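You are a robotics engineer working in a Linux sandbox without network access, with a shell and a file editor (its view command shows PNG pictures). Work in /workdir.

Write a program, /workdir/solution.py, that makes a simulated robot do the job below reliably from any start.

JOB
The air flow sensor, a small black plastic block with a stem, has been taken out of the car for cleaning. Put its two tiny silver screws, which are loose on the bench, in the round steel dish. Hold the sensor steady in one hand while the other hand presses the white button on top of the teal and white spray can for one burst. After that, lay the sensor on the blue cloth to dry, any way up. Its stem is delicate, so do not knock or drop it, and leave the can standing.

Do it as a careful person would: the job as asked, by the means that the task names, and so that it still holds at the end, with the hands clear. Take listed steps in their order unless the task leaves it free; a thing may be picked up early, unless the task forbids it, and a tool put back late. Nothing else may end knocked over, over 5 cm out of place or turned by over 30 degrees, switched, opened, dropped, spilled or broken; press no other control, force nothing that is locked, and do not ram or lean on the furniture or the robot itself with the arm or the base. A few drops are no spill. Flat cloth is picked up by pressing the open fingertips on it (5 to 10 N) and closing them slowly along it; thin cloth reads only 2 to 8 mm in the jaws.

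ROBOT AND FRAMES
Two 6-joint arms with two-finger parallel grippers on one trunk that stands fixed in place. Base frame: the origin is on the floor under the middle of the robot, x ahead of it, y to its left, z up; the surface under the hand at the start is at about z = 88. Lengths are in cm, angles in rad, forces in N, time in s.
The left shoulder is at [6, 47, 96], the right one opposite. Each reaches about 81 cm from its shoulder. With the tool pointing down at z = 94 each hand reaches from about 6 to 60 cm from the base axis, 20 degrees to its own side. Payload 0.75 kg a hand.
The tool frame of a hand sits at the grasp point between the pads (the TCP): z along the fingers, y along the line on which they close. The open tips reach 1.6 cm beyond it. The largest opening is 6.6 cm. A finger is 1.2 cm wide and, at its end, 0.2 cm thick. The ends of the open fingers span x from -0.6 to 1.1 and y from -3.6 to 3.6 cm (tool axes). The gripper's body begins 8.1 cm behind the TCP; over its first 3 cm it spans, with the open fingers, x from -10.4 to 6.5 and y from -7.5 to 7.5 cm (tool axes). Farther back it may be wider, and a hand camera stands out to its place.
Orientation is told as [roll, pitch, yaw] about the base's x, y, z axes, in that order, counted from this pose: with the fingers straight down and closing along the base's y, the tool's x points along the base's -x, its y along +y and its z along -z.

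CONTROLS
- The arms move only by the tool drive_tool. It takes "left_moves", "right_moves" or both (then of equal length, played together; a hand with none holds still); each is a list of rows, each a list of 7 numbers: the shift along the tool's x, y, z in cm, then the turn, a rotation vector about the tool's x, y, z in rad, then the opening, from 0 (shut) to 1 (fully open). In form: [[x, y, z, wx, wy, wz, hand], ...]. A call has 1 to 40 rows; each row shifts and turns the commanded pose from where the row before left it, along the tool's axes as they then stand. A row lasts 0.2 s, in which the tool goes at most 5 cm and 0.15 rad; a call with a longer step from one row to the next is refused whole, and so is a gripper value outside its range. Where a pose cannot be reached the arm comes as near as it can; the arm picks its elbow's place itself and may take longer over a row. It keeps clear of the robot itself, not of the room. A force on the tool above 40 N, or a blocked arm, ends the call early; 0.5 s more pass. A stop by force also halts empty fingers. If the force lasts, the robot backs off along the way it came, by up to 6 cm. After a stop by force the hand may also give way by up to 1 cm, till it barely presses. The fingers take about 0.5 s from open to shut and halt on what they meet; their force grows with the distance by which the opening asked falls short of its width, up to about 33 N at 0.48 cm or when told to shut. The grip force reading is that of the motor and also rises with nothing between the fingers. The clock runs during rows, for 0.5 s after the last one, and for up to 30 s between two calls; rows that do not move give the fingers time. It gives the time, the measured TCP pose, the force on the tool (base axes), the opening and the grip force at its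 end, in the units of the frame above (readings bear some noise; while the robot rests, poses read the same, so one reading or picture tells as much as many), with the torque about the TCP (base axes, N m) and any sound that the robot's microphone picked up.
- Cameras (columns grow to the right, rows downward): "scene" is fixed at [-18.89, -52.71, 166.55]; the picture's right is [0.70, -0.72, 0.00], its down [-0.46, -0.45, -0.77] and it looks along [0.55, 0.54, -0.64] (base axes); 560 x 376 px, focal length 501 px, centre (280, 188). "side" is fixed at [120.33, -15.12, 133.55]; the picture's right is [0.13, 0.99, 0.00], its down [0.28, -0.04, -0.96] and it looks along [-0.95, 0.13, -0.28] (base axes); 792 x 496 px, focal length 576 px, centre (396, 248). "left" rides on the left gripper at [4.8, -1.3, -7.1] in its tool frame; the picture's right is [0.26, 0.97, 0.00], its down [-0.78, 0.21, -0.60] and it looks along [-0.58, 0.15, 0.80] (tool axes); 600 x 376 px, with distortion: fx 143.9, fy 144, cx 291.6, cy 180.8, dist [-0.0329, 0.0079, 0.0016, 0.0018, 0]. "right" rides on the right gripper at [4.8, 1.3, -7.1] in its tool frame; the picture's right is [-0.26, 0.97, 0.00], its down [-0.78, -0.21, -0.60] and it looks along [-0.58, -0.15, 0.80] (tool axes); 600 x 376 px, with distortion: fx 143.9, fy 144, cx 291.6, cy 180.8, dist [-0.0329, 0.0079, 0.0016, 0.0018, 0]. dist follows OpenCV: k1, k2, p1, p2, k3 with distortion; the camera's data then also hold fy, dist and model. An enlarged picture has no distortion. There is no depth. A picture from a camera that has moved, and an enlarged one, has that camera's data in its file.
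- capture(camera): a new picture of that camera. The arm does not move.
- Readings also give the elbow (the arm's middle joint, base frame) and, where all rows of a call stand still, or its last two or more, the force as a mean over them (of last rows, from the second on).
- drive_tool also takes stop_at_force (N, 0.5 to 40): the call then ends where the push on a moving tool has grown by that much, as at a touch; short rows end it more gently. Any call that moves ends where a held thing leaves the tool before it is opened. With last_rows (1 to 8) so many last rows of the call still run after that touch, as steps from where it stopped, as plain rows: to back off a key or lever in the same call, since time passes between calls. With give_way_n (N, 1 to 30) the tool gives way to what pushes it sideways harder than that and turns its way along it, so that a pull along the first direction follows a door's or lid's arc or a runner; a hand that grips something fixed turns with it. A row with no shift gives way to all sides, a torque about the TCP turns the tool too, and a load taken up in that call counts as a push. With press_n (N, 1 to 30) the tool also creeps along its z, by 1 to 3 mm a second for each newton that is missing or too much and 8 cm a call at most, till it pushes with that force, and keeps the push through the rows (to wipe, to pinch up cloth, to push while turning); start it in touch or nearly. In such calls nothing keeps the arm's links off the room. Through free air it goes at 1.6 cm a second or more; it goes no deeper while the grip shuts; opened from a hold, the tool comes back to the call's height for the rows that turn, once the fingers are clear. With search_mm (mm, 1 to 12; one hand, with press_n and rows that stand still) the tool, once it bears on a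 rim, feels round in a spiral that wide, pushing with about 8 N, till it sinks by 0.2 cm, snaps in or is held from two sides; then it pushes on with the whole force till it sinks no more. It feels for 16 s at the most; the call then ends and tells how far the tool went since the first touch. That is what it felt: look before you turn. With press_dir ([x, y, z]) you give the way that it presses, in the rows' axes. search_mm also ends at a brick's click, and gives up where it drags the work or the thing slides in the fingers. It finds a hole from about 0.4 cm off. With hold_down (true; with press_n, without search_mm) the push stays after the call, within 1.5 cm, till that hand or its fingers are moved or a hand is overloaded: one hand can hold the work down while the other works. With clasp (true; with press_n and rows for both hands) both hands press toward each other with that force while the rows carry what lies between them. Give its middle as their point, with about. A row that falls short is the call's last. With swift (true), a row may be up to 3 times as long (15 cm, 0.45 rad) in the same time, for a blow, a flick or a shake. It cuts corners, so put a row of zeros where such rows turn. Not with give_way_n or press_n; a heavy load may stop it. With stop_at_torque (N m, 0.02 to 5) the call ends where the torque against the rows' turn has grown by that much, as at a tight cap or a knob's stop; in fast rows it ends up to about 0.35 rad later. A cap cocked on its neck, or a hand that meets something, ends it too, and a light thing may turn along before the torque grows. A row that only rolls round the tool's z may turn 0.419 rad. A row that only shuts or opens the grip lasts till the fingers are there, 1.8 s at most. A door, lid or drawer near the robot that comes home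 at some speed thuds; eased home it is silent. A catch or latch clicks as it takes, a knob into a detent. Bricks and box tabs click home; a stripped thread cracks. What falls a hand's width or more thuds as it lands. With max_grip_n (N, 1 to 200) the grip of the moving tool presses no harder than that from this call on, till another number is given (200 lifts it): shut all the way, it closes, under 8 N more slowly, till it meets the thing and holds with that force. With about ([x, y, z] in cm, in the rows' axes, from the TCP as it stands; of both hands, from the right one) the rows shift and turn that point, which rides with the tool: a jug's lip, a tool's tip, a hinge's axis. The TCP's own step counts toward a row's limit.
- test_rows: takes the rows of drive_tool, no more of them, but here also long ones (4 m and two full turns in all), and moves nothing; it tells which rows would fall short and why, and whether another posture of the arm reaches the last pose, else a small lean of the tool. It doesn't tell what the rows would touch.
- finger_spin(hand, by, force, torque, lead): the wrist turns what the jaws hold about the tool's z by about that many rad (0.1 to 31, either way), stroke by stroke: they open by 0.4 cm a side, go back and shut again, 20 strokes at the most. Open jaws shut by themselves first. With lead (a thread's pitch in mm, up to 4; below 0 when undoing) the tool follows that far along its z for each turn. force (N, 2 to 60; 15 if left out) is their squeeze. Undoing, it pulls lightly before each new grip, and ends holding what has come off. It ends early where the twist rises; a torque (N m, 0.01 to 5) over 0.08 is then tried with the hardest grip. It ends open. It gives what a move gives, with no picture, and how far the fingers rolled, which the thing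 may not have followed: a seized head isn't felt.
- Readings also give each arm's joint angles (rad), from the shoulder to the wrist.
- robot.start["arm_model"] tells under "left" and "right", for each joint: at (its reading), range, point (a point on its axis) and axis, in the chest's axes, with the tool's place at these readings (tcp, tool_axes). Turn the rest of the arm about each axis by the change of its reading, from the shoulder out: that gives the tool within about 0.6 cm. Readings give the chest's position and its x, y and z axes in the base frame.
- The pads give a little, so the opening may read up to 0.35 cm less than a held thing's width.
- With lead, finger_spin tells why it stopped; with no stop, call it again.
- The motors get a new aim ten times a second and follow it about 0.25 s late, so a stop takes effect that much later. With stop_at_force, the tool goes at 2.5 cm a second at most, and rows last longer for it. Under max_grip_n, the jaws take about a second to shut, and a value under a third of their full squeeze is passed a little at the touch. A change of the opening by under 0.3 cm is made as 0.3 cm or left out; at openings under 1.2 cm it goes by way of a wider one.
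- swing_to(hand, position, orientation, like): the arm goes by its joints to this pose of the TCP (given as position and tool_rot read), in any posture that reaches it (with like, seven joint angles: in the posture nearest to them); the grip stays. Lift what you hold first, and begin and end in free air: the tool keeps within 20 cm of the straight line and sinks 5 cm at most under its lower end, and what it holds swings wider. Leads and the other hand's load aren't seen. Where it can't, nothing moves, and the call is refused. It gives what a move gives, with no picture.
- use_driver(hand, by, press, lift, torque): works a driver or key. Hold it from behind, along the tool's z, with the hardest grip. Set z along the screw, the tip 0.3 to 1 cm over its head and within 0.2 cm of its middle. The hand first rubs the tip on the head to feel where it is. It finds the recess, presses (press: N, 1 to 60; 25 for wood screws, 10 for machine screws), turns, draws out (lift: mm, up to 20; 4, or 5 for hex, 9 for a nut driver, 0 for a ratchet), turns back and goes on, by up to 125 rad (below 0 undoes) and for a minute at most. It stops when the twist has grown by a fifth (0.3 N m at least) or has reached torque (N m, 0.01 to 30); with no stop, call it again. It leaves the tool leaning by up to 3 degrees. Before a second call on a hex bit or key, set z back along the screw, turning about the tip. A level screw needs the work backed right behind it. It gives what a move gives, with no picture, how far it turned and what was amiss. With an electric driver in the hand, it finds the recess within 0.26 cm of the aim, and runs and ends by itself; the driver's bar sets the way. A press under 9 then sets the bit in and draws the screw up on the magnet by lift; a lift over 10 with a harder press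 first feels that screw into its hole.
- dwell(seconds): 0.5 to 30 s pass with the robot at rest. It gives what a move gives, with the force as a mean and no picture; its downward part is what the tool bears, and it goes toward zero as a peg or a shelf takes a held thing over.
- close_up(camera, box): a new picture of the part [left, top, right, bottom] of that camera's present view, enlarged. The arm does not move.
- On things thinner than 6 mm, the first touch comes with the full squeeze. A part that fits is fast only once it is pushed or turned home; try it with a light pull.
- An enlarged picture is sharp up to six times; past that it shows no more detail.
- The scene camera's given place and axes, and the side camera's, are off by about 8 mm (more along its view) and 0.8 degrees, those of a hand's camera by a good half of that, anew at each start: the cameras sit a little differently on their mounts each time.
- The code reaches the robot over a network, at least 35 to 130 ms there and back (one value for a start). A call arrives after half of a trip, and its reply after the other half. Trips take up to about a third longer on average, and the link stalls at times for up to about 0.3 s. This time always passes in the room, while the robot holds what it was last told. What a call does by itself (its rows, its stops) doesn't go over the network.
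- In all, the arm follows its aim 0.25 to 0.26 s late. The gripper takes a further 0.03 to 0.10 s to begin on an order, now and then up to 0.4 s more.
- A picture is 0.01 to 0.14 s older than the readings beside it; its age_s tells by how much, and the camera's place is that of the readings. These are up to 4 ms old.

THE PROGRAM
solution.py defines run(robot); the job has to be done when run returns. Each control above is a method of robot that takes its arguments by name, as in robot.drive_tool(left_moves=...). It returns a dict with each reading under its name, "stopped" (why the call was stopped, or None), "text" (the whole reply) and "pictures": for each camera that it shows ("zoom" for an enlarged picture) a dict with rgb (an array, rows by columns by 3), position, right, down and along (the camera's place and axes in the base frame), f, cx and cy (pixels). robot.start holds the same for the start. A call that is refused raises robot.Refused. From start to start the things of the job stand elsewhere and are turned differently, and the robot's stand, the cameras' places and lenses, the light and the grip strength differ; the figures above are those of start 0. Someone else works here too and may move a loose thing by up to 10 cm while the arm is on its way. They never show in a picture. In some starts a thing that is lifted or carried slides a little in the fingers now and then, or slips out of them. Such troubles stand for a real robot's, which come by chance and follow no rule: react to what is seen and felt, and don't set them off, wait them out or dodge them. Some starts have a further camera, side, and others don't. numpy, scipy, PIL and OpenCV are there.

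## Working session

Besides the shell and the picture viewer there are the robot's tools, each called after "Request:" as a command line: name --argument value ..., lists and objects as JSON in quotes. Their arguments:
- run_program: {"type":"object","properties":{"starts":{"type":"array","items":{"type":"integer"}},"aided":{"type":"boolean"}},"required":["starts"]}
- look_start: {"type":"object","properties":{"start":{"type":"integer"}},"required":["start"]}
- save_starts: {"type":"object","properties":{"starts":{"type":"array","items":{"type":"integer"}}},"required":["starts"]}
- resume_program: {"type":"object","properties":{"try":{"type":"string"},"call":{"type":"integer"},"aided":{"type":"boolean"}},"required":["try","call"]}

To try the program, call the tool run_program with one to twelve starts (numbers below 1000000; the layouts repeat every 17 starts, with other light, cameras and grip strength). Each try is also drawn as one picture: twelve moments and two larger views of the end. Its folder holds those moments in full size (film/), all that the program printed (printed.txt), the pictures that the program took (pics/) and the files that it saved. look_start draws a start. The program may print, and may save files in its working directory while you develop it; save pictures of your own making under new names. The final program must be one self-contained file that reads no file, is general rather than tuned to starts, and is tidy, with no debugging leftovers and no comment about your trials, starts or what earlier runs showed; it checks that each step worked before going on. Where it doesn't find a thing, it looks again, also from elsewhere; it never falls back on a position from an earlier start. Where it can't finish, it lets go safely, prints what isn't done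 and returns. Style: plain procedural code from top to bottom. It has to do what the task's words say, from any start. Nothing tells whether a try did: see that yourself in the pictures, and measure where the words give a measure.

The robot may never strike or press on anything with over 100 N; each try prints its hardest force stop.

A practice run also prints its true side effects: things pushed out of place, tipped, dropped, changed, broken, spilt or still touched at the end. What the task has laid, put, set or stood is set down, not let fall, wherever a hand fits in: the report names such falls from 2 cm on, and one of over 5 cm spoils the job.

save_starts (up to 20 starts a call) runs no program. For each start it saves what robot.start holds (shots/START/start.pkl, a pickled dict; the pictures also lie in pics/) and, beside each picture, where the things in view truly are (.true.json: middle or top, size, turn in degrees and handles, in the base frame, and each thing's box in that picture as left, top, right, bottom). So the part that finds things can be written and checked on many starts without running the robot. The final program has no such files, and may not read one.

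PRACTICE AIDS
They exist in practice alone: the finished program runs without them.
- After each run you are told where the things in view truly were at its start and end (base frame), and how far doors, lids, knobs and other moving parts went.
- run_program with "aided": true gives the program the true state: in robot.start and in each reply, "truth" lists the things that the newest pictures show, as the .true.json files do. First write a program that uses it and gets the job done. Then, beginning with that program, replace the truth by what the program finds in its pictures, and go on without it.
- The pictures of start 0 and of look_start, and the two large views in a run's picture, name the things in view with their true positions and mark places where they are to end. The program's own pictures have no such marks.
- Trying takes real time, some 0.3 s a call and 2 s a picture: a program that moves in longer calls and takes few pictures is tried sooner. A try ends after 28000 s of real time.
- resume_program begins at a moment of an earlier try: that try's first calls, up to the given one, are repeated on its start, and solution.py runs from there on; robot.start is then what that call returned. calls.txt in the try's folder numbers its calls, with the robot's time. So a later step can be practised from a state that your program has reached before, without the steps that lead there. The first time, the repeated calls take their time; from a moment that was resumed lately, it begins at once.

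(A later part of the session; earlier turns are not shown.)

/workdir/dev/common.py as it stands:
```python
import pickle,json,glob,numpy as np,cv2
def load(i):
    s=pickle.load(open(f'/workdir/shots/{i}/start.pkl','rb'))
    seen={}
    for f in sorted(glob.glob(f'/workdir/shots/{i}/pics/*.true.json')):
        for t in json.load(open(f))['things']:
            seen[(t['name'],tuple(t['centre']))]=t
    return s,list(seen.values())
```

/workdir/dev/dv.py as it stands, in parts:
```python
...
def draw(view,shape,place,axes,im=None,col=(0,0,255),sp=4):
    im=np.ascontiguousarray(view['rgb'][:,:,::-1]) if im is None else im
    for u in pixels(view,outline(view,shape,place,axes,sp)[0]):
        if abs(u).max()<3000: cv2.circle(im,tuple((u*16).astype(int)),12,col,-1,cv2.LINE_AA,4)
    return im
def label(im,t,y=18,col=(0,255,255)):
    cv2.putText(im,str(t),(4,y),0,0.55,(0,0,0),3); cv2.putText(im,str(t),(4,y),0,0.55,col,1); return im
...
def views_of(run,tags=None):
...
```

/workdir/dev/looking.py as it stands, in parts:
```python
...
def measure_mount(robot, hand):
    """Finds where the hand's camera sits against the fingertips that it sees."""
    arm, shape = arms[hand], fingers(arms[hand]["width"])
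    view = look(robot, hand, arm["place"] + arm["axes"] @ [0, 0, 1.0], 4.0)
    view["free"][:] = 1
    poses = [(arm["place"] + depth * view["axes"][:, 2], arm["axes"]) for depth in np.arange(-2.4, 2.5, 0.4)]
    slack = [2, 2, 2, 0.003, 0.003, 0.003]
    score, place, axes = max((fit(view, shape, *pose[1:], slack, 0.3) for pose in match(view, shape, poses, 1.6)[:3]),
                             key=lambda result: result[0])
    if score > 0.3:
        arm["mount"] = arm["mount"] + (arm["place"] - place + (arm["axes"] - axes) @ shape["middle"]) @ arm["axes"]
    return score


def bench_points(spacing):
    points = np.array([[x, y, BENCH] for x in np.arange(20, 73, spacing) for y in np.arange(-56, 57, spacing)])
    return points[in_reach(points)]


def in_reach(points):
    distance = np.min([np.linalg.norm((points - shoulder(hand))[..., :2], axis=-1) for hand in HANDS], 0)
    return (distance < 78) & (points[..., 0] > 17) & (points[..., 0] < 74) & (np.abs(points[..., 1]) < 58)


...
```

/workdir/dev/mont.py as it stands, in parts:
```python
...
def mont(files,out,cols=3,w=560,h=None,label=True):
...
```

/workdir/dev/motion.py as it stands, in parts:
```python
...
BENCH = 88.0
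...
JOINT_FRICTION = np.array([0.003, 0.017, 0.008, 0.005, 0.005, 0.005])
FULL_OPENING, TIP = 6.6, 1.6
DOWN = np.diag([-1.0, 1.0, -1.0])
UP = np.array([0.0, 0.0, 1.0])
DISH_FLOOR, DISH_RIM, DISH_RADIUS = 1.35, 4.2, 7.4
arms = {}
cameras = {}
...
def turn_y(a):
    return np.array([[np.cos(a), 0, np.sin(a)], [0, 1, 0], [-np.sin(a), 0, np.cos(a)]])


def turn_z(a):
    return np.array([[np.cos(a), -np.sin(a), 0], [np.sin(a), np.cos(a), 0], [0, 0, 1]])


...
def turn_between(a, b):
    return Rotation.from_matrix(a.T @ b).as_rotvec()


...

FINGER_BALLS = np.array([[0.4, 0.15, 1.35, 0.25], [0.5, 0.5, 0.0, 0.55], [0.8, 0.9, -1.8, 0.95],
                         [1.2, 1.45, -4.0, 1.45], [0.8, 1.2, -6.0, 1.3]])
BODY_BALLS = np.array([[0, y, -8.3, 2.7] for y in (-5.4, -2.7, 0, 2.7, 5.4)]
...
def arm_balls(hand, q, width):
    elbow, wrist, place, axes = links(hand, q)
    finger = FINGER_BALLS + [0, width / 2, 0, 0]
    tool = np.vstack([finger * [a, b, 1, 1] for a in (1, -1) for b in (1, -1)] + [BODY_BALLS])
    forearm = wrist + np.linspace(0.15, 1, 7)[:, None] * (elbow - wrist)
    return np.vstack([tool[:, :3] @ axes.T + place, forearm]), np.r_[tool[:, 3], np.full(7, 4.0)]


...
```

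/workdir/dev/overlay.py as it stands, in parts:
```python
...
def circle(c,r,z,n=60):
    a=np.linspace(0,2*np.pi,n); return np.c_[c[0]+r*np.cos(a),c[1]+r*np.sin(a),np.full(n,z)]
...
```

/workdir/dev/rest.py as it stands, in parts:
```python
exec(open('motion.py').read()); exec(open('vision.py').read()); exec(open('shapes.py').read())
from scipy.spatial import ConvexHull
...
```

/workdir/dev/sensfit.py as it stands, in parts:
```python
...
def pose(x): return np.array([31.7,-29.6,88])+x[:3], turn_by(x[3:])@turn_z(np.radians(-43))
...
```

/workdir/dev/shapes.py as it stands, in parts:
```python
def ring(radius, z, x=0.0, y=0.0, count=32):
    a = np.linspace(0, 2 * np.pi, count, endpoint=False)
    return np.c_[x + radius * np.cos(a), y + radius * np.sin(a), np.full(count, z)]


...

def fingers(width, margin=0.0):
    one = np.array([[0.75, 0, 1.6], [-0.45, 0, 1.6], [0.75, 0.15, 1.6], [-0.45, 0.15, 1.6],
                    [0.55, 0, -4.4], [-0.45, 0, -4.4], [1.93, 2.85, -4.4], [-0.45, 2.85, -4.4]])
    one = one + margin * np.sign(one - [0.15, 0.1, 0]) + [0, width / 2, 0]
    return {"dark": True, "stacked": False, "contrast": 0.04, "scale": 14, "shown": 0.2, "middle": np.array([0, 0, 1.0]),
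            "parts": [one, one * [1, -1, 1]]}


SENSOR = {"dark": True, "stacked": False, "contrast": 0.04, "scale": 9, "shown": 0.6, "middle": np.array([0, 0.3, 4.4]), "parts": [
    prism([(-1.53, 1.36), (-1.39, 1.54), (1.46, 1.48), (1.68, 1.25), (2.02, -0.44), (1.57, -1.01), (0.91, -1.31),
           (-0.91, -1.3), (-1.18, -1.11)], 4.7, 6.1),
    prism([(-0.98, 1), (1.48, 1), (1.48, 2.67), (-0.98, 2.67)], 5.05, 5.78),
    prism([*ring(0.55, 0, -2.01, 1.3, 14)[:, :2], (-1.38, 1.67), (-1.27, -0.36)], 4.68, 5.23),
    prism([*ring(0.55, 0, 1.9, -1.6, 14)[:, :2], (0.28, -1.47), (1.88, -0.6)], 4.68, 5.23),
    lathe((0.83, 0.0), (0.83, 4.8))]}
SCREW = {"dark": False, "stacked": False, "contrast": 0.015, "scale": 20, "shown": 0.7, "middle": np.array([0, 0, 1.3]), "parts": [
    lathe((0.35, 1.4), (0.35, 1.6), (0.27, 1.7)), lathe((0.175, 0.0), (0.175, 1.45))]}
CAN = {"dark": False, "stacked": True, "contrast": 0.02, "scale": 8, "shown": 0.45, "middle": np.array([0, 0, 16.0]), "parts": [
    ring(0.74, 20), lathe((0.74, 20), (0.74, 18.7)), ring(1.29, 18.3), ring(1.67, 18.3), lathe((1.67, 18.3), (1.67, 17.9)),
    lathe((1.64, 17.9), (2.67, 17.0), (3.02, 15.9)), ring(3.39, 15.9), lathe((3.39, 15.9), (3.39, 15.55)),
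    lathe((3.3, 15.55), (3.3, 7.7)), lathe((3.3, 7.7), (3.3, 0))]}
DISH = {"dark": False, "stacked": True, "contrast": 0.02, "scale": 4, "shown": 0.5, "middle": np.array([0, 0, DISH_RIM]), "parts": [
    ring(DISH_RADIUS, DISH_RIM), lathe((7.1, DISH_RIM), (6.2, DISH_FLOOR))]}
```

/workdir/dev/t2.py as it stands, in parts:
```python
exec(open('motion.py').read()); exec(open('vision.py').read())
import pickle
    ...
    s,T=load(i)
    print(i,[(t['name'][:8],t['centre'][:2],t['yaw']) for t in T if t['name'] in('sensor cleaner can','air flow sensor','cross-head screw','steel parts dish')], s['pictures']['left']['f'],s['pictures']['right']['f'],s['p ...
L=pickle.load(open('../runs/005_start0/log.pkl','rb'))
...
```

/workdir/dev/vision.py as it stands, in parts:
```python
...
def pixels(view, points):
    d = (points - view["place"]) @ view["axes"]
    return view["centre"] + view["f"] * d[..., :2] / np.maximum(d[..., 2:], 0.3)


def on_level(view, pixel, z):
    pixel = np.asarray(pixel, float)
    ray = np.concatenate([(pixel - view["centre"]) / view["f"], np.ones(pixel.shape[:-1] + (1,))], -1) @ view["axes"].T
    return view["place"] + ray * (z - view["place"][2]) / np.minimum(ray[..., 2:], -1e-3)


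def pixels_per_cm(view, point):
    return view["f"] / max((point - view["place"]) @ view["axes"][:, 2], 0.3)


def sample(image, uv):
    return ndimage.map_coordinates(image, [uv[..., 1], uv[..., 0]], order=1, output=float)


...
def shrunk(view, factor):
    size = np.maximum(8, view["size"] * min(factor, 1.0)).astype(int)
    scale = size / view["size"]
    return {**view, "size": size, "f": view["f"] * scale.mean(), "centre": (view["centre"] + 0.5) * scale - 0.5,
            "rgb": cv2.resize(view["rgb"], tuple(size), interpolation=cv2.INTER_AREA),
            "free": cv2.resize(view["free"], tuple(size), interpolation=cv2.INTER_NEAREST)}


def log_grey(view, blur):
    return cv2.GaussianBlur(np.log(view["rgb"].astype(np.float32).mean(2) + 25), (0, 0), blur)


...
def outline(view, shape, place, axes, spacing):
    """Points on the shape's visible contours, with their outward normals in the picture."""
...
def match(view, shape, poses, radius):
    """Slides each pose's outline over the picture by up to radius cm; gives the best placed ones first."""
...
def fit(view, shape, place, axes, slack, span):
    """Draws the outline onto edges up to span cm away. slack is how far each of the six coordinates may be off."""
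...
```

View /workdir/dev/m.png

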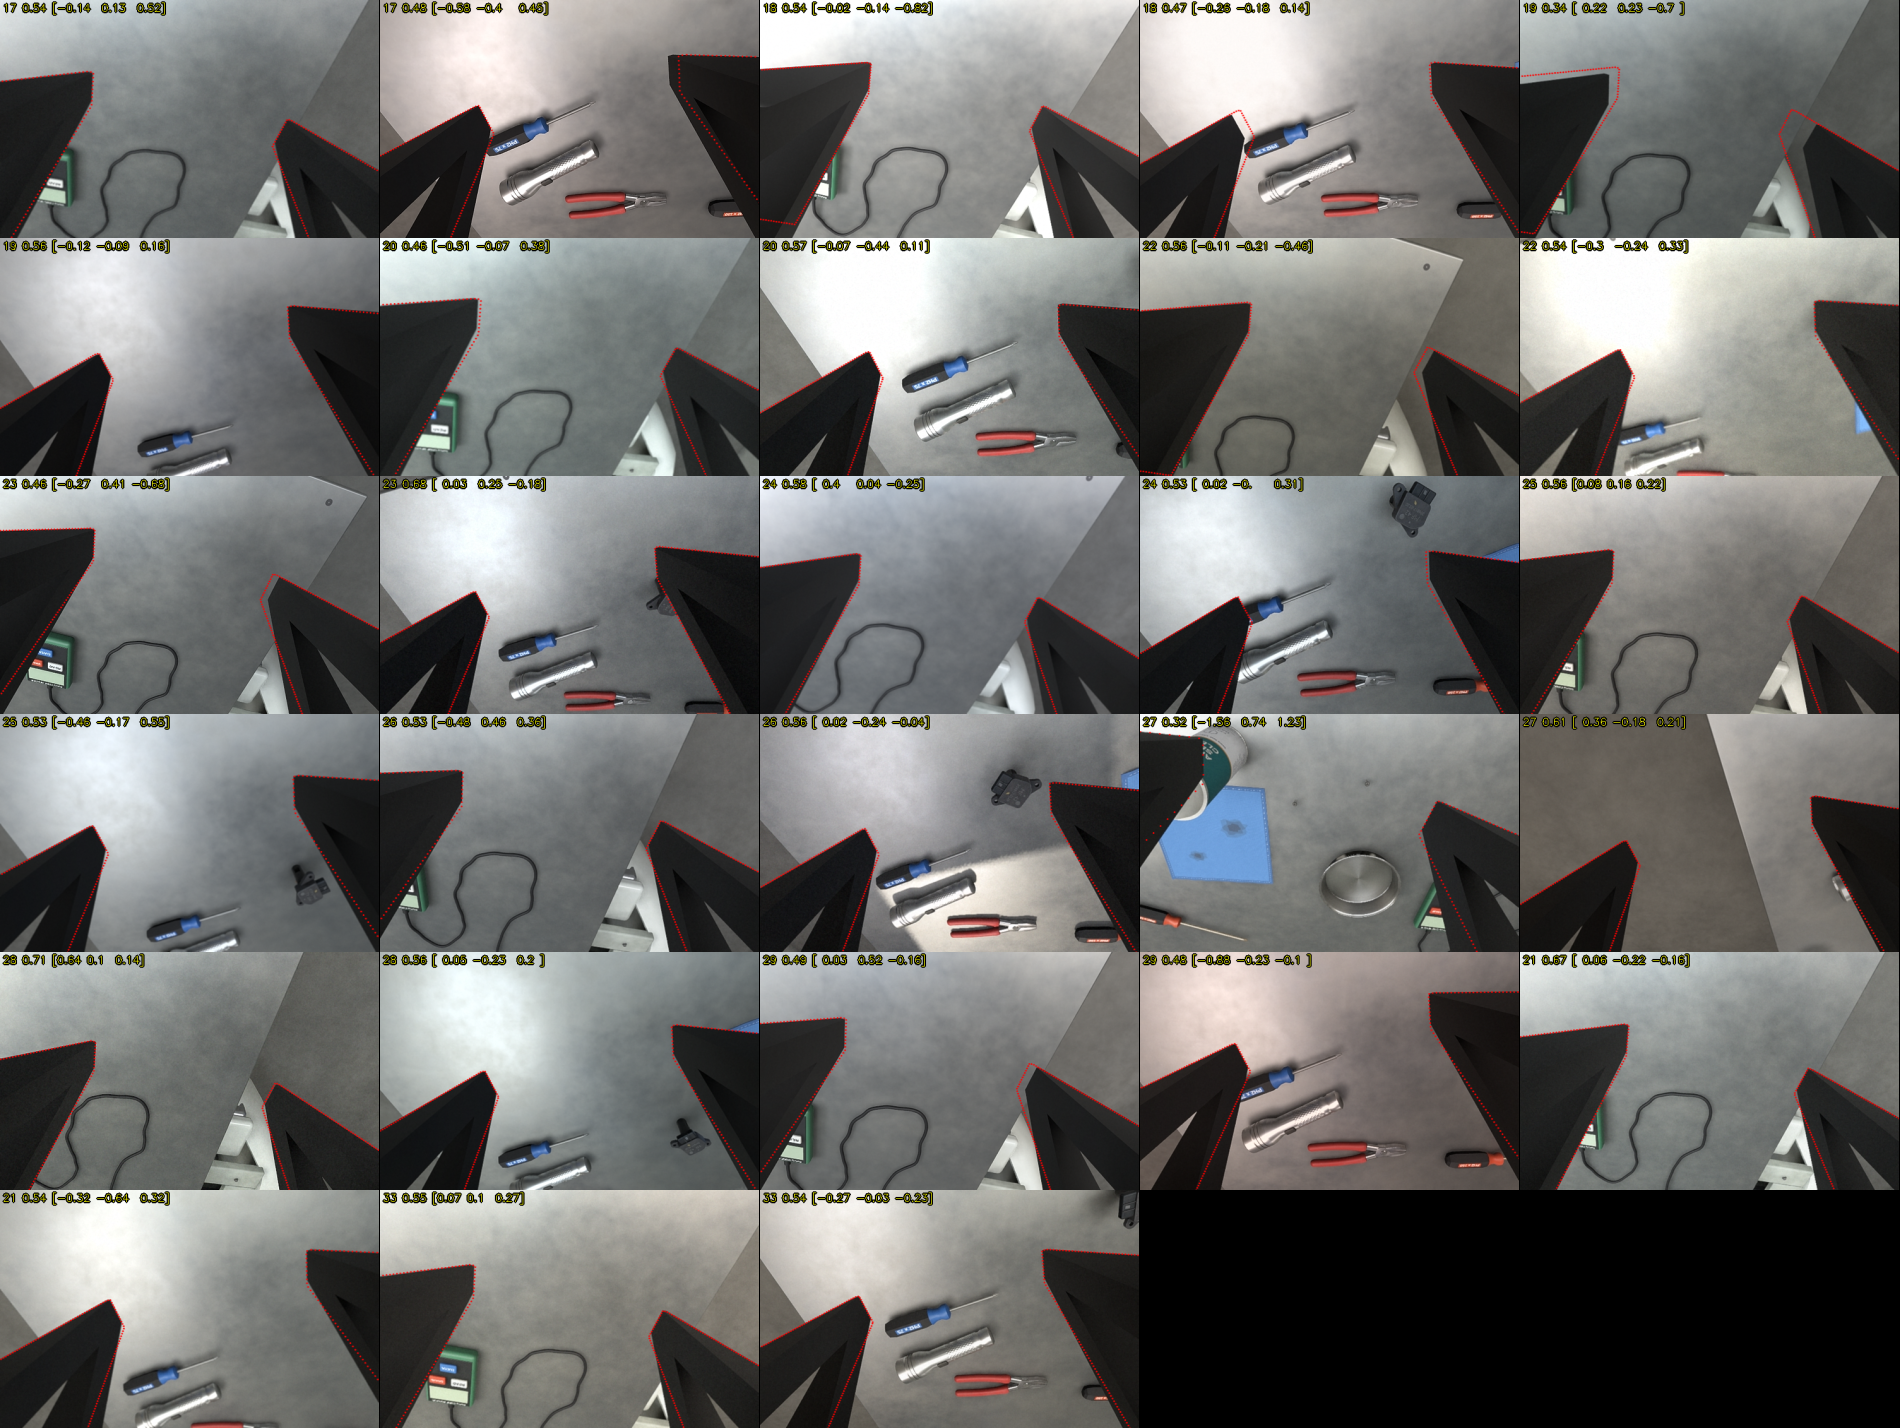

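```bash
cd /workdir/dev; cat > t9.py <<'E'
for f in 'motion shapes vision looking dv'.split(): exec(open(f+'.py').read())
def fing(P,w=6.59):
    t,a,T,b,by,x0=P
    one=np.array([[0.75,0,1.6],[x0,0,1.6],[0.75,t,1.6],[x0,t,1.6],[0.6,0,-1.4],[b,by,-1.4],[a,T,-1.4],[b,T,-1.4]])+[0,w/2,0]
    return {**fingers(w),'parts':[one,one*[1,-1,1]]}
V=[]
for run in SURVEY+['008_start21','008_start33']:
    V+=views_of(run,['mount'])[1]
P=np.array([0.15,1.34,1.5,-0.45,0,-0.45]); poses=[]
def near(v,p,R,w,rad):
    v['free'][:]=0
    for s in (1,-1):
        c=p+R@[0.15,s*w/2,1.6]; cv2.circle(v['free'],tuple(pixels(v,c).astype(int)),int(rad*pixels_per_cm(v,c)),1,-1)
for v in V:
    a=v['arms'][v['cam']]; v['a']=a; v['free'][:]=1; sh=fing(P); res=[]
    for s,p,R in match(v,sh,[(a['place']+d*v['axes'][:,2],a['axes']) for d in np.arange(-2.4,2.5,0.3)],1.6)[:6]:
        near(v,p,R,6.59,1.3); res.append(fit(v,sh,p,R,[2,2,2,.008,.008,.008],0.3)); v['free'][:]=1
    poses.append(max(res,key=lambda r:r[0])[1:])
G=[[cv2.Sobel(log_grey(v,1.5),cv2.CV_32F,1-k,k) for k in (0,1)] for v in V]
def cost(P):
    t=0
    for v,g,(p,R) in zip(V,G,poses):
        X,n=outline(v,fing(P),p,R,4); k=((X-p)@R)[:,2]>-1.2; X,n=X[k],n[k]; uv=pixels(v,X); d=sample(g[0],uv)*n[:,0]+sample(g[1],uv)*n[:,1]; t+=np.sqrt(np.maximum(d,0)).mean()
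    return t/len(V)
for it in range(4):
    for k in (3,4,2,1,0,5):
        ds=np.linspace(-1,1,21)*[0.05,0.15,0.2,1.0,0.3,0.1][k]/(1+it); P[k]+=ds[np.argmax([cost(P+d*np.eye(6)[k]) for d in ds])]
    for i,v in enumerate(V):
        near(v,*poses[i],6.59,1.3+0.2*it); r=fit(v,fing(P),*poses[i],[2,2,2,.008,.008,.008],0.15); poses[i]=r[1:]; v['s']=r[0]
    print(P,cost(P))
mont([label(draw(v,fing(P),p,R),f"{v['s']:.2f} {(p-v['a']['place'])@R} {np.degrees(turn_between(v['a']['axes'],R)).round(1)}") for v,(p,R) in zip(V,poses)],'m.png',5,380)
print(np.mean([(p-v['a']['place'])@R for v,(p,R) in zip(V,poses)],0),np.mean([np.degrees(turn_between(v['a']['axes'],R)) for v,(p,R) in zip(V,poses)],0))
E
python3 t9.py
```

```text
[ 0.15  1.34  1.48 -0.55  0.   -0.35] 1.119937527970293
[ 0.15  1.35  1.47 -0.7   0.03 -0.31] 1.1601335770359522
[ 0.14  1.35  1.45 -0.8   0.05 -0.29] 1.1997765575098327
[ 0.13  1.36  1.42 -0.87  0.07 -0.27] 1.2313584385410563
[ 0.2   0.02 -0.21] [ 0.02  0.04 -0.04]
```

View /workdir/dev/m.png

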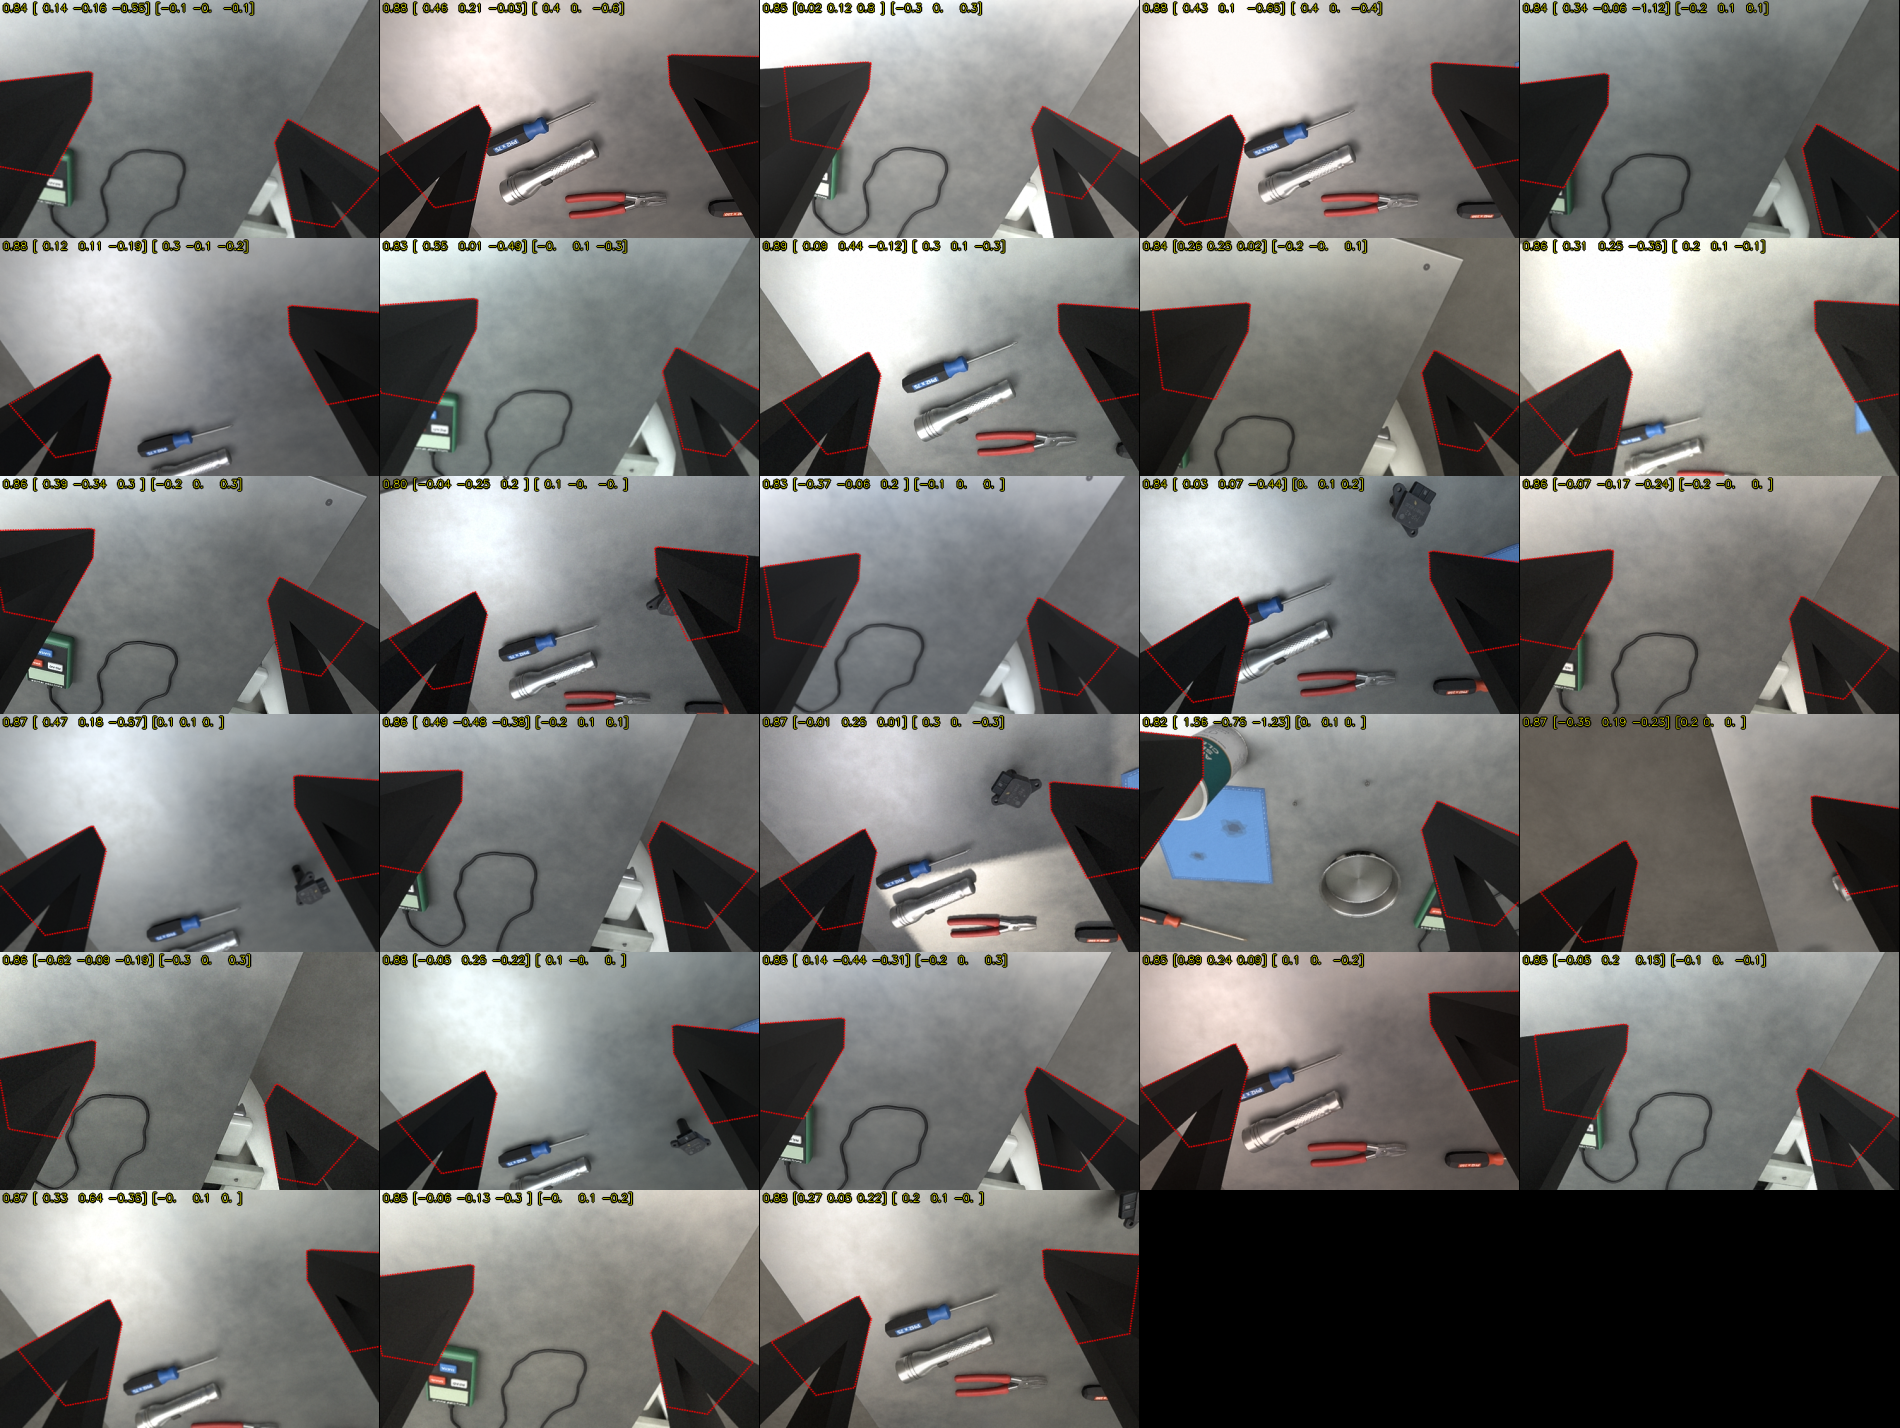

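```bash
cd /workdir/dev; python3 - <<'E'
s=open('shapes.py').read()
a=s.index('def fingers'); b=s.index('SENSOR =')
s=s[:a]+'''def fingers(width, margin=0.0):
    one = np.array([[0.75, 0, 1.6], [-0.25, 0, 1.6], [0.75, 0.13, 1.6], [-0.25, 0.13, 1.6],
                    [0.55, 0, -4.4], [-1.6, 0.14, -4.4], [1.97, 2.71, -4.4], [-1.6, 2.71, -4.4]])
    one = one + margin * np.sign(one - [PAD, 0.1, 0]) + [0, width / 2 + 0.08, 0]
    return {"dark": True, "stacked": False, "contrast": 0.04, "scale": 14, "shown": 0.2, "middle": np.array([0, 0, 1.0]),
            "parts": [one, one * [1, -1, 1]]}


'''+s[b:]
open('shapes.py','w').write(s)
s=open('motion.py').read()
s=s.replace('FULL_OPENING, TIP = 6.6, 1.6','FULL_OPENING, TIP, PAD = 6.6, 1.6, 0.25')
s=s.replace('''FINGER_BALLS = np.array([[0.4, 0.15, 1.35, 0.25], [0.5, 0.5, 0.0, 0.55], [0.8, 0.9, -1.8, 0.95],
                         [1.2, 1.45, -4.0, 1.45], [0.8, 1.2, -6.0, 1.3]])''','''FINGER_BALLS = np.array([[0.35, 0.2, 1.4, 0.22], [0.45, 0.5, 0.0, 0.5], [0.6, 0.9, -1.8, 0.9],
                         [1.0, 1.7, -4.0, 1.6], [0.8, 1.2, -6.0, 1.3]])''')
s=s.replace('[finger * [a, b, 1, 1] for a','[finger * [a, b, 1, 1] + [PAD, 0, 0, 0] for a')
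open('motion.py','w').write(s)
s=open('looking.py').read()
s=s.replace('np.arange(-2.4, 2.5, 0.4)','np.arange(-2.4, 2.5, 0.3)').replace('[2, 2, 2, 0.003, 0.003, 0.003]','[2, 2, 2, 0.008, 0.008, 0.008]').replace('1.6)[:3]','1.6)[:6]').replace('arm["axes"] @ [0, 0, 1.0], 4.0)','arm["axes"] @ [0, 0, 1.0], 4.4)')
open('looking.py','w').write(s)
E
cat > t8.py <<'E'
for f in 'motion shapes vision looking dv'.split(): exec(open(f+'.py').read())
M=[]
for run in SURVEY+['008_start21','008_start33']:
    L,V,T=views_of(run,['mount'])
    for v in V:
        h=v['cam']; arms.update(v['arms']); arms[h]['mount']=np.zeros(3); look=lambda *a:v
        s=measure_mount(None,h); M.append([s,*arms[h]['mount']])
print(np.array(M).T,np.mean(M,0))
# colours
for run in SURVEY:
    L,V,T=views_of(run,['wide']); out=[]
    for v in [cameras['scene'],cameras['side']]+V[1:3]:
        c=np.array(T['shop cloth'][0]['centre']); P=c+ring(5,0); uv=pixels(v,P); k=sample(v['free'],uv)>0.9
        cl=np.median([sample(v['rgb'][...,i],uv[k]) for i in range(3)],1) if k.any() else np.zeros(3)
        c=np.array(T['sensor cleaner can'][0]['centre']); P=c+[0,0,1.5]+np.linspace(-1,1,9)[:,None]*[0,0,2]; d=(v['place']-c)*[1,1,0]; uv=pixels(v,P+3.3*d/np.linalg.norm(d)); k=sample(v['free'],uv)>0.9
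        te=np.median([sample(v['rgb'][...,i],uv[k]) for i in range(3)],1) if k.any() else np.zeros(3)
        uv=pixels(v,bench_points(4)); k=sample(v['free'],uv)>0.9; be=np.median([sample(v['rgb'][...,i],uv[k]) for i in range(3)],1)
        out.append(' '.join(','.join(str(int(x)) for x in y) for y in (be,cl,te)))
    print(run[9:],' | '.join(out))
E
python3 t8.py
```

```text
[[ 0.74  0.86  0.72  0.71  0.74  0.76  0.81  0.85  0.67  0.85  0.85  0.69  0.79  0.8   0.76  0.86  0.84  0.84  0.29  0.81  0.75  0.85  0.82  0.7   0.72  0.87  0.77  0.81]
 [-0.05 -0.36  0.06 -0.34 -0.23 -0.04 -0.45  0.01 -0.18 -0.22 -0.3   0.1   0.48  0.09  0.17 -0.37 -0.39  0.11  0.    0.44  0.73  0.14 -0.03 -1.03  0.17 -0.23  0.16 -0.18]
 [ 0.14 -0.21 -0.11 -0.11  0.05 -0.12 -0.02 -0.45 -0.23 -0.25  0.34  0.2   0.06 -0.05  0.17 -0.17  0.48 -0.25  0.   -0.19  0.09 -0.25  0.44 -0.54 -0.22 -0.63  0.12 -0.06]
 [ 0.34 -0.23 -0.99  0.43  0.89  0.    0.25 -0.1  -0.21  0.16 -0.52 -0.31 -0.4   0.19  0.03  0.34  0.13 -0.22  0.    0.04 -0.03  0.02  0.07  0.35 -0.43  0.1   0.09 -0.42]] [ 0.77 -0.06 -0.06 -0.02]
17 115,124,129 106,159,227 20,51,62 | 98,108,112 98,149,218 31,79,91 | 121,141,142 113,167,234 31,76,81 | 123,121,118 123,170,231 73,96,94
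18 157,165,165 125,174,240 109,125,125 | 150,148,145 145,191,247 28,62,68 | 132,145,140 115,164,229 33,77,79 | 120,123,118 120,168,231 85,106,104
19 114,118,115 105,152,208 19,46,49 | 120,126,123 104,154,215 32,79,85 | 103,123,124 89,133,186 90,83,72 | 101,105,107 101,147,209 29,69,73
20 139,143,139 159,216,254 110,146,145 | 140,144,141 129,181,239 23,55,59 | 116,144,143 113,172,239 106,114,119 | 112,122,121 112,166,229 35,84,85
22 106,109,104 114,167,228 88,114,111 | 121,129,125 103,151,204 20,51,56 | 117,129,122 106,153,205 43,85,85 | 114,114,105 127,169,203 106,122,116
23 148,143,163 97,137,187 162,156,148 | 125,127,124 118,167,228 26,62,69 | 126,153,150 119,175,245 27,67,72 | 101,106,107 106,154,210 44,68,72
24 131,139,154 83,129,187 31,62,72 | 132,145,153 103,153,222 28,68,76 | 128,145,149 105,156,228 22,54,60 | 92,100,101 94,143,204 66,84,85
25 142,140,134 114,154,205 26,59,59 | 134,132,128 113,155,209 29,65,71 | 133,139,135 111,155,208 30,68,67 | 111,121,124 111,165,234 32,77,82
26 173,177,180 101,145,199 18,41,48 | 136,137,138 134,183,246 50,111,118 | 127,139,140 140,197,254 35,84,89 | 102,104,104 125,173,238 67,85,89
27 139,139,136 128,183,247 27,63,64 | 145,145,140 129,177,238 31,68,75 | 130,140,141 100,144,200 0,0,0 | 79,83,79 76,107,147 0,0,0
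28 134,140,137 110,157,214 26,60,61 | 103,107,102 94,136,183 25,59,62 | 125,139,137 101,150,205 27,64,67 | 107,114,114 109,164,230 62,91,93
29 132,133,136 124,171,243 24,55,66 | 142,144,142 118,164,219 36,77,77 | 116,133,136 102,150,212 32,76,78 | 126,124,120 125,163,218 82,98,96
```

```bash
cd /workdir/dev; cat > finding.py <<'E'


def resting(shape, down):
    """The turn and the lift that rest a shape on the side that faces down."""
    down = np.array(down) / np.linalg.norm(down)
    axes = turn_y(-np.arccos(-down[2])).T @ turn_z(-np.arctan2(down[1], down[0]))
    return axes, -(np.vstack(shape["parts"]) @ axes.T)[:, 2].min()


def poses_at(shape, point, level=BENCH):
    poses = []
    for down, turns in shape["sides"]:
        side, lift = resting(shape, down)
        for yaw in np.arange(turns) * 2 * np.pi / turns:
            axes = turn_z(yaw) @ side
            poses.append((np.r_[(point - axes @ shape["middle"])[:2], level + lift], axes))
    return poses


def middle_of(thing):
    return thing["place"] + thing["axes"] @ thing["shape"]["middle"]


def refine(view, shape, poses, radius, tries=1):
    results = [fit(view, shape, place, axes, shape["slack"], 3 / shape["scale"])
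               for _, place, axes in match(view, shape, poses, radius)[:tries]]
    score, place, axes = max(results, key=lambda result: result[0])
    return {"shape": shape, "score": score, "place": place, "axes": axes}


def colours(view):
    """The picture's red, green and blue, with the cast taken out that the grey bench shows."""
    rgb = cv2.GaussianBlur(view["rgb"].astype(np.float32), (0, 0), 1.0) + 1
    uv = pixels(view, bench_points(2))
    u, v = uv[sample(view["free"], uv) > 0.9].astype(int).T
    cast = np.median(rgb[v, u], 0) if len(u) > 300 else np.ones(3)
    return np.moveaxis(rgb * np.clip(cast.mean() / cast, 0.8, 1.25), 2, 0)


def blobs(view, mask, height, smallest, largest):
    """The places of the mask's patches that are within reach and of a length, in cm, between the two given."""
    _, _, boxes, centres = cv2.connectedComponentsWithStats(mask.astype(np.uint8) & view["free"])
    places = on_level(view, centres[1:], BENCH + height)
    return [place for place, box in zip(places, boxes[1:])
            if in_reach(place) and smallest < box[2:4].max() / pixels_per_cm(view, place) < largest]


def cans_in(view):
    r, g, b = colours(view)
    teal = cv2.morphologyEx(((g > 1.6 * r) & (b > 0.8 * g) & (b < 1.3 * g)).astype(np.uint8), cv2.MORPH_CLOSE, np.ones((5, 5)))
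    found = [refine(view, CAN, poses_at(CAN, place), 6.0) for place in blobs(view, teal, 11.5, 3, 24)]
    return [refine(view, CAN, poses_at(CAN, can["place"]), 2.0) for can in found]


def dishes_in(view):
    points = bench_points(7)
    points = points[sample(view["free"], pixels(view, points + DISH_RIM * UP)) > 0.9]
    if len(points) == 0:
        return []
    rough = match(view, DISH, [(point, np.eye(3)) for point in points], 5.0)[:5]
    return [refine(view, DISH, [pose[1:]], 2.0) for pose in rough if in_reach(pose[1])]


def is_blue(view):
    r, g, b = colours(view)
    return ((b > 1.4 * r) & (b > 1.1 * g) & (g > 1.12 * r) & (b > 100)).astype(np.uint8)


def cloths_in(view):
    grid = np.stack([*np.meshgrid(np.arange(15, 85, 0.5), np.arange(-65, 65, 0.5)), np.full((260, 140), BENCH)], -1)
    plan = (sample(is_blue(view) & view["free"], pixels(view, grid)) > 0.5).astype(np.uint8)
    plan = cv2.morphologyEx(plan, cv2.MORPH_OPEN, np.ones((5, 5)))
    found = []
    for contour in cv2.findContours(plan, cv2.RETR_EXTERNAL, cv2.CHAIN_APPROX_SIMPLE)[0]:
        corners = cv2.convexHull(grid[contour[:, 0, 1], contour[:, 0, 0], :2].astype(np.float32))
        centre, sides, _ = cv2.minAreaRect(corners)
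        if max(sides) < 27:
            found.append({"score": cv2.contourArea(corners) / 400, "place": np.r_[centre, BENCH], "corners": corners})
    return found


def sensors_in(view):
    light = view["rgb"].max(2)
    size = np.clip(int(9 * pixels_per_cm(view, on_level(view, view["size"] / 2, BENCH))), 15, 300)
    ground = cv2.morphologyEx(cv2.medianBlur(light, 5), cv2.MORPH_CLOSE, np.ones((size, size)))
    dark = cv2.morphologyEx((light < 0.6 * ground).astype(np.uint8), cv2.MORPH_OPEN, np.ones((3, 3)))
    return [refine(view, SENSOR, poses_at(SENSOR, place), 3.5, 8) for place in blobs(view, dark, 3.0, 3.5, 12)]


def screws_in(view):
    scale = pixels_per_cm(view, on_level(view, view["size"] / 2, BENCH))
    view = shrunk(view, 20 / scale)
    scale = np.clip(scale, 8, 20)
    detail = np.abs(log_grey(view, 0.07 * scale) - log_grey(view, 0.25 * scale))
    noise = np.median(detail[view["free"] > 0]) if view["free"].any() else 1.0
    marked = cv2.dilate((detail > max(0.035, 7 * noise)).astype(np.uint8), np.ones((int(0.4 * scale),) * 2))
    return [refine(view, SCREW, poses_at(SCREW, place), 1.3, 3) for place in blobs(view, marked, 1.0, 0.7, 5.0)]
E
python3 - <<'E'
s=open('shapes.py').read()
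s=s.replace('''"middle": np.array([0, 0.3, 4.4]), ''','''"middle": np.array([0, 0.3, 4.4]),
          "slack": [2, 2, 0.5, 0.06, 0.06, 0.3],
          "sides": [(down, 24) for down in ((0, 0, -1), (0, 0, 1), (0.94, 0.24, -0.24), (-0.84, -0.52, -0.16),
                                            (-0.29, -0.94, -0.15), (0, 0.94, -0.35), (-0.46, 0.81, -0.37))],
          ''')
s=s.replace('''"middle": np.array([0, 0, 1.3]), ''','''"middle": np.array([0, 0, 1.3]),
         "slack": [2, 2, 0.4, 0.05, 0.05, 0.3], "sides": [((0, 0, -1), 1), ((1, 0, -0.125), 20)], ''')
s=s.replace('''"middle": np.array([0, 0, 16.0]), ''','''"middle": np.array([0, 0, 16.0]),
       "slack": [2, 2, 0.6, 0.04, 0.04, 0.01], "sides": [((0, 0, -1), 1)], ''')
s=s.replace('''"middle": np.array([0, 0, DISH_RIM]), ''','''"middle": np.array([0, 0, DISH_RIM]),
        "slack": [3, 3, 0.6, 0.04, 0.04, 0.01], "sides": [((0, 0, -1), 1)], ''')
open('shapes.py','w').write(s)
s=open('looking.py').read()
s=s.replace('arm["axes"] @ [0, 0, 1.0], 4.4)','arm["axes"] @ [0, 0, 1.0], 5.0)').replace('1.6)[:6]','2.2)[:8]').replace('slack, 0.3) for','slack, 0.4) for')
open('looking.py','w').write(s)
E
cat > t10.py <<'E'
for f in 'motion shapes vision looking finding dv'.split(): exec(open(f+'.py').read())
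for d,_ in SENSOR['sides']: a,l=resting(SENSOR,d); assert np.allclose(a@d/np.linalg.norm(d),-UP),(d,a@d)
from common import load
def rep(F,t):
    F=sorted(F,key=lambda f:-f['score']); g=[f for f in F if np.linalg.norm((f['place']-t)[:2])<4.5]; b=[f for f in F if np.linalg.norm((f['place']-t)[:2])>=4.5]
    return (f"{g[0]['score']:.2f}/{np.linalg.norm((g[0]['place']-t)[:2]):.1f}" if g else '   --   ')+(f"({b[0]['score']:.2f})" if b else '      ')
for kind,fn in (('sensor cleaner can',cans_in),('steel parts dish',dishes_in),('shop cloth',cloths_in),('air flow sensor',sensors_in)):
    if kind[:5] not in sys.argv[1:] and len(sys.argv)>1: continue
    print(kind); t0=time.time()
    for run in SURVEY:
        L,V,T=views_of(run,['wide']); t=np.array(T[kind][0]['centre'])
        print(run[9:],' '.join(rep(fn(v),t) for v in [cameras['scene'],cameras['side']]+V))
    print(time.time()-t0)
E
python3 t10.py
```

```text
sensor cleaner can
17    --   (0.66) 0.72/1.0       0.67/0.9       0.73/0.5       0.69/1.8       0.73/0.3      
18    --          0.70/1.1          --   (0.30) 0.74/1.9       0.68/0.6       0.71/0.9      
19 0.73/0.4       0.75/0.4          --   (0.30) 0.44/3.7       0.67/1.4       0.68/2.4      
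20 0.71/0.8       0.68/1.3       0.50/3.9       0.69/3.4       0.67/1.2       0.62/0.7      
22 0.73/0.2       0.70/0.4          --   (0.45)    --   (0.33) 0.66/1.8       0.70/1.1      
23    --          0.69/0.5          --   (0.40)    --   (0.25) 0.75/1.2       0.74/0.2      
24 0.72/1.0       0.71/1.3(0.30)    --          0.76/2.1       0.67/2.1       0.75/1.9      
25    --   (0.66) 0.72/1.2       0.62/2.7       0.77/1.2       0.65/1.3       0.69/0.8      
26 0.67/0.6       0.69/0.7       0.62/3.4          --   (0.23) 0.66/1.5       0.73/2.3(0.25)
27 0.66/1.6       0.69/1.3       0.75/0.7(0.25)    --   (0.27)    --   (0.31)    --   (0.24)
28 0.68/0.5       0.68/0.2          --   (0.39) 0.79/1.3       0.67/0.6       0.78/0.8      
29 0.74/0.5       0.70/2.6       0.60/2.4       0.74/1.1       0.67/1.3       0.72/1.2      
13.768840312957764
steel parts dish
17 0.78/1.5          --   (0.64) 0.73/0.5(0.38) 0.82/0.4(0.51) 0.65/3.0(0.55)    --   (0.30)
18 0.64/1.0       0.71/0.7(0.45) 0.79/1.1       0.82/1.0(0.43) 0.73/1.6(0.53)    --   (0.36)
19 0.76/0.4       0.71/0.9(0.48) 0.55/1.1(0.36) 0.72/0.8          --   (0.53)    --   (0.37)
20 0.65/1.1       0.80/1.3(0.48) 0.60/3.0(0.44) 0.72/2.1          --   (0.54)    --   (0.39)
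22 0.68/1.5       0.72/0.7(0.57)    --   (0.59) 0.70/2.4          --   (0.54)    --         
23 0.77/1.9       0.70/1.3(0.56) 0.76/1.0       0.84/1.1(0.33) 0.66/3.4(0.48)    --         
24 0.82/0.9(0.48) 0.72/1.5       0.75/2.2       0.84/0.5(0.45) 0.44/1.6(0.55)    --   (0.44)
25 0.69/1.8(0.65) 0.78/0.6(0.42)    --   (0.48) 0.73/1.2          --   (0.53)    --         
26 0.60/0.6       0.78/0.8(0.58) 0.69/2.4(0.48) 0.78/1.4          --   (0.53)    --   (0.49)
27    --   (0.59) 0.71/1.2(0.42)    --   (0.42)    --   (0.41)    --   (0.43)    --   (0.37)
28 0.73/1.9(0.65) 0.77/0.5(0.57)    --   (0.41) 0.72/1.8       0.64/1.9(0.50)    --   (0.43)
29 0.75/1.0       0.74/0.6(0.52) 0.77/1.5(0.29) 0.77/0.5(0.30) 0.64/1.1(0.55)    --   (0.30)
20.521761894226074
shop cloth
17 1.09/3.3       0.86/1.9       0.89/1.2       0.87/0.9       0.96/3.6       0.86/1.1      
18 0.96/1.2       0.98/1.0(0.02) 0.85/0.4       0.75/2.2       0.85/0.8       0.87/0.9      
19 0.97/0.2       0.98/0.8          --   (1.09) 0.96/4.3       0.87/1.4       0.93/2.7      
20 0.90/0.9       0.96/1.0(0.01) 0.94/3.3       0.97/4.5       0.94/2.2       0.90/1.4      
22 0.67/2.6       0.99/0.2          --   (1.11)    --   (0.36)    --   (0.46) 0.81/2.1      
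23 0.92/1.7       0.99/0.4(0.01) 0.84/1.0       0.79/2.7          --   (0.58) 0.79/1.4      
24 0.95/1.0       0.84/1.3       0.83/3.4       0.78/2.3       0.99/3.8       0.85/2.5      
25 0.89/2.2       1.00/0.8       1.05/3.6       0.98/2.3       0.92/2.1       0.89/1.6      
26 0.93/0.6       0.91/0.2       0.81/3.7       0.80/2.9       0.55/3.2       0.85/3.3      
27 0.99/1.5(0.01) 0.96/1.0(0.01)    --   (0.34) 0.87/0.9       1.01/3.2       0.86/2.2      
28 0.95/1.0       0.98/0.4       0.87/1.7       0.84/0.4       0.65/1.5       0.87/1.2      
29 0.99/0.4(0.02) 0.98/1.9       1.02/3.0       0.93/1.8       0.95/2.4       0.82/1.5      
0.5573413372039795
air flow sensor
17    --   (0.45) 0.80/2.2(0.57)    --   (0.59) 0.58/1.2(0.59) 0.72/1.9(0.49)    --   (0.50)
18 0.73/1.6(0.53) 0.58/2.2(0.53)    --   (0.43)    --   (0.57)    --   (0.52)    --   (0.56)
19 0.75/1.1(0.54) 0.79/1.2(0.49) 0.50/3.8(0.48)    --   (0.39) 0.69/1.3(0.53) 0.67/1.4(0.45)
20 0.68/0.8(0.48) 0.79/1.8(0.45)    --   (0.57)    --   (0.69) 0.75/0.9(0.54) 0.75/0.2(0.51)
22 0.73/0.6(0.44) 0.76/0.6(0.58)    --   (0.46) 0.40/2.4(0.46) 0.55/2.4(0.52) 0.69/1.3      
23 0.78/2.0(0.54) 0.76/0.3(0.47)    --   (0.49)    --   (0.50) 0.74/2.1(0.54) 0.72/1.2(0.57)
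24 0.74/1.1(0.49) 0.77/2.7(0.49)    --   (0.50)    --   (0.40)    --   (0.52) 0.80/1.8(0.50)
25 0.71/4.3(0.48) 0.78/0.8(0.48)    --   (0.73)    --   (0.41) 0.73/1.7(0.34) 0.65/1.3(0.38)
26 0.67/1.0(0.57) 0.79/0.4(0.45)    --   (0.54)    --   (0.49)    --   (0.63) 0.77/1.2(0.58)
27 0.58/2.1(0.55) 0.54/0.8(0.43)    --   (0.52) 0.78/2.2(0.51) 0.73/0.2(0.59)    --   (0.50)
28 0.71/1.8(0.44) 0.77/1.4(0.47) 0.72/3.3(0.44)    --   (0.42) 0.75/1.6(0.44) 0.72/1.2(0.40)
29 0.77/0.9(0.48) 0.74/1.6(0.45) 0.43/4.1(0.64)    --   (0.57) 0.76/1.6(0.49) 0.68/0.9(0.47)
178.9842483997345
```

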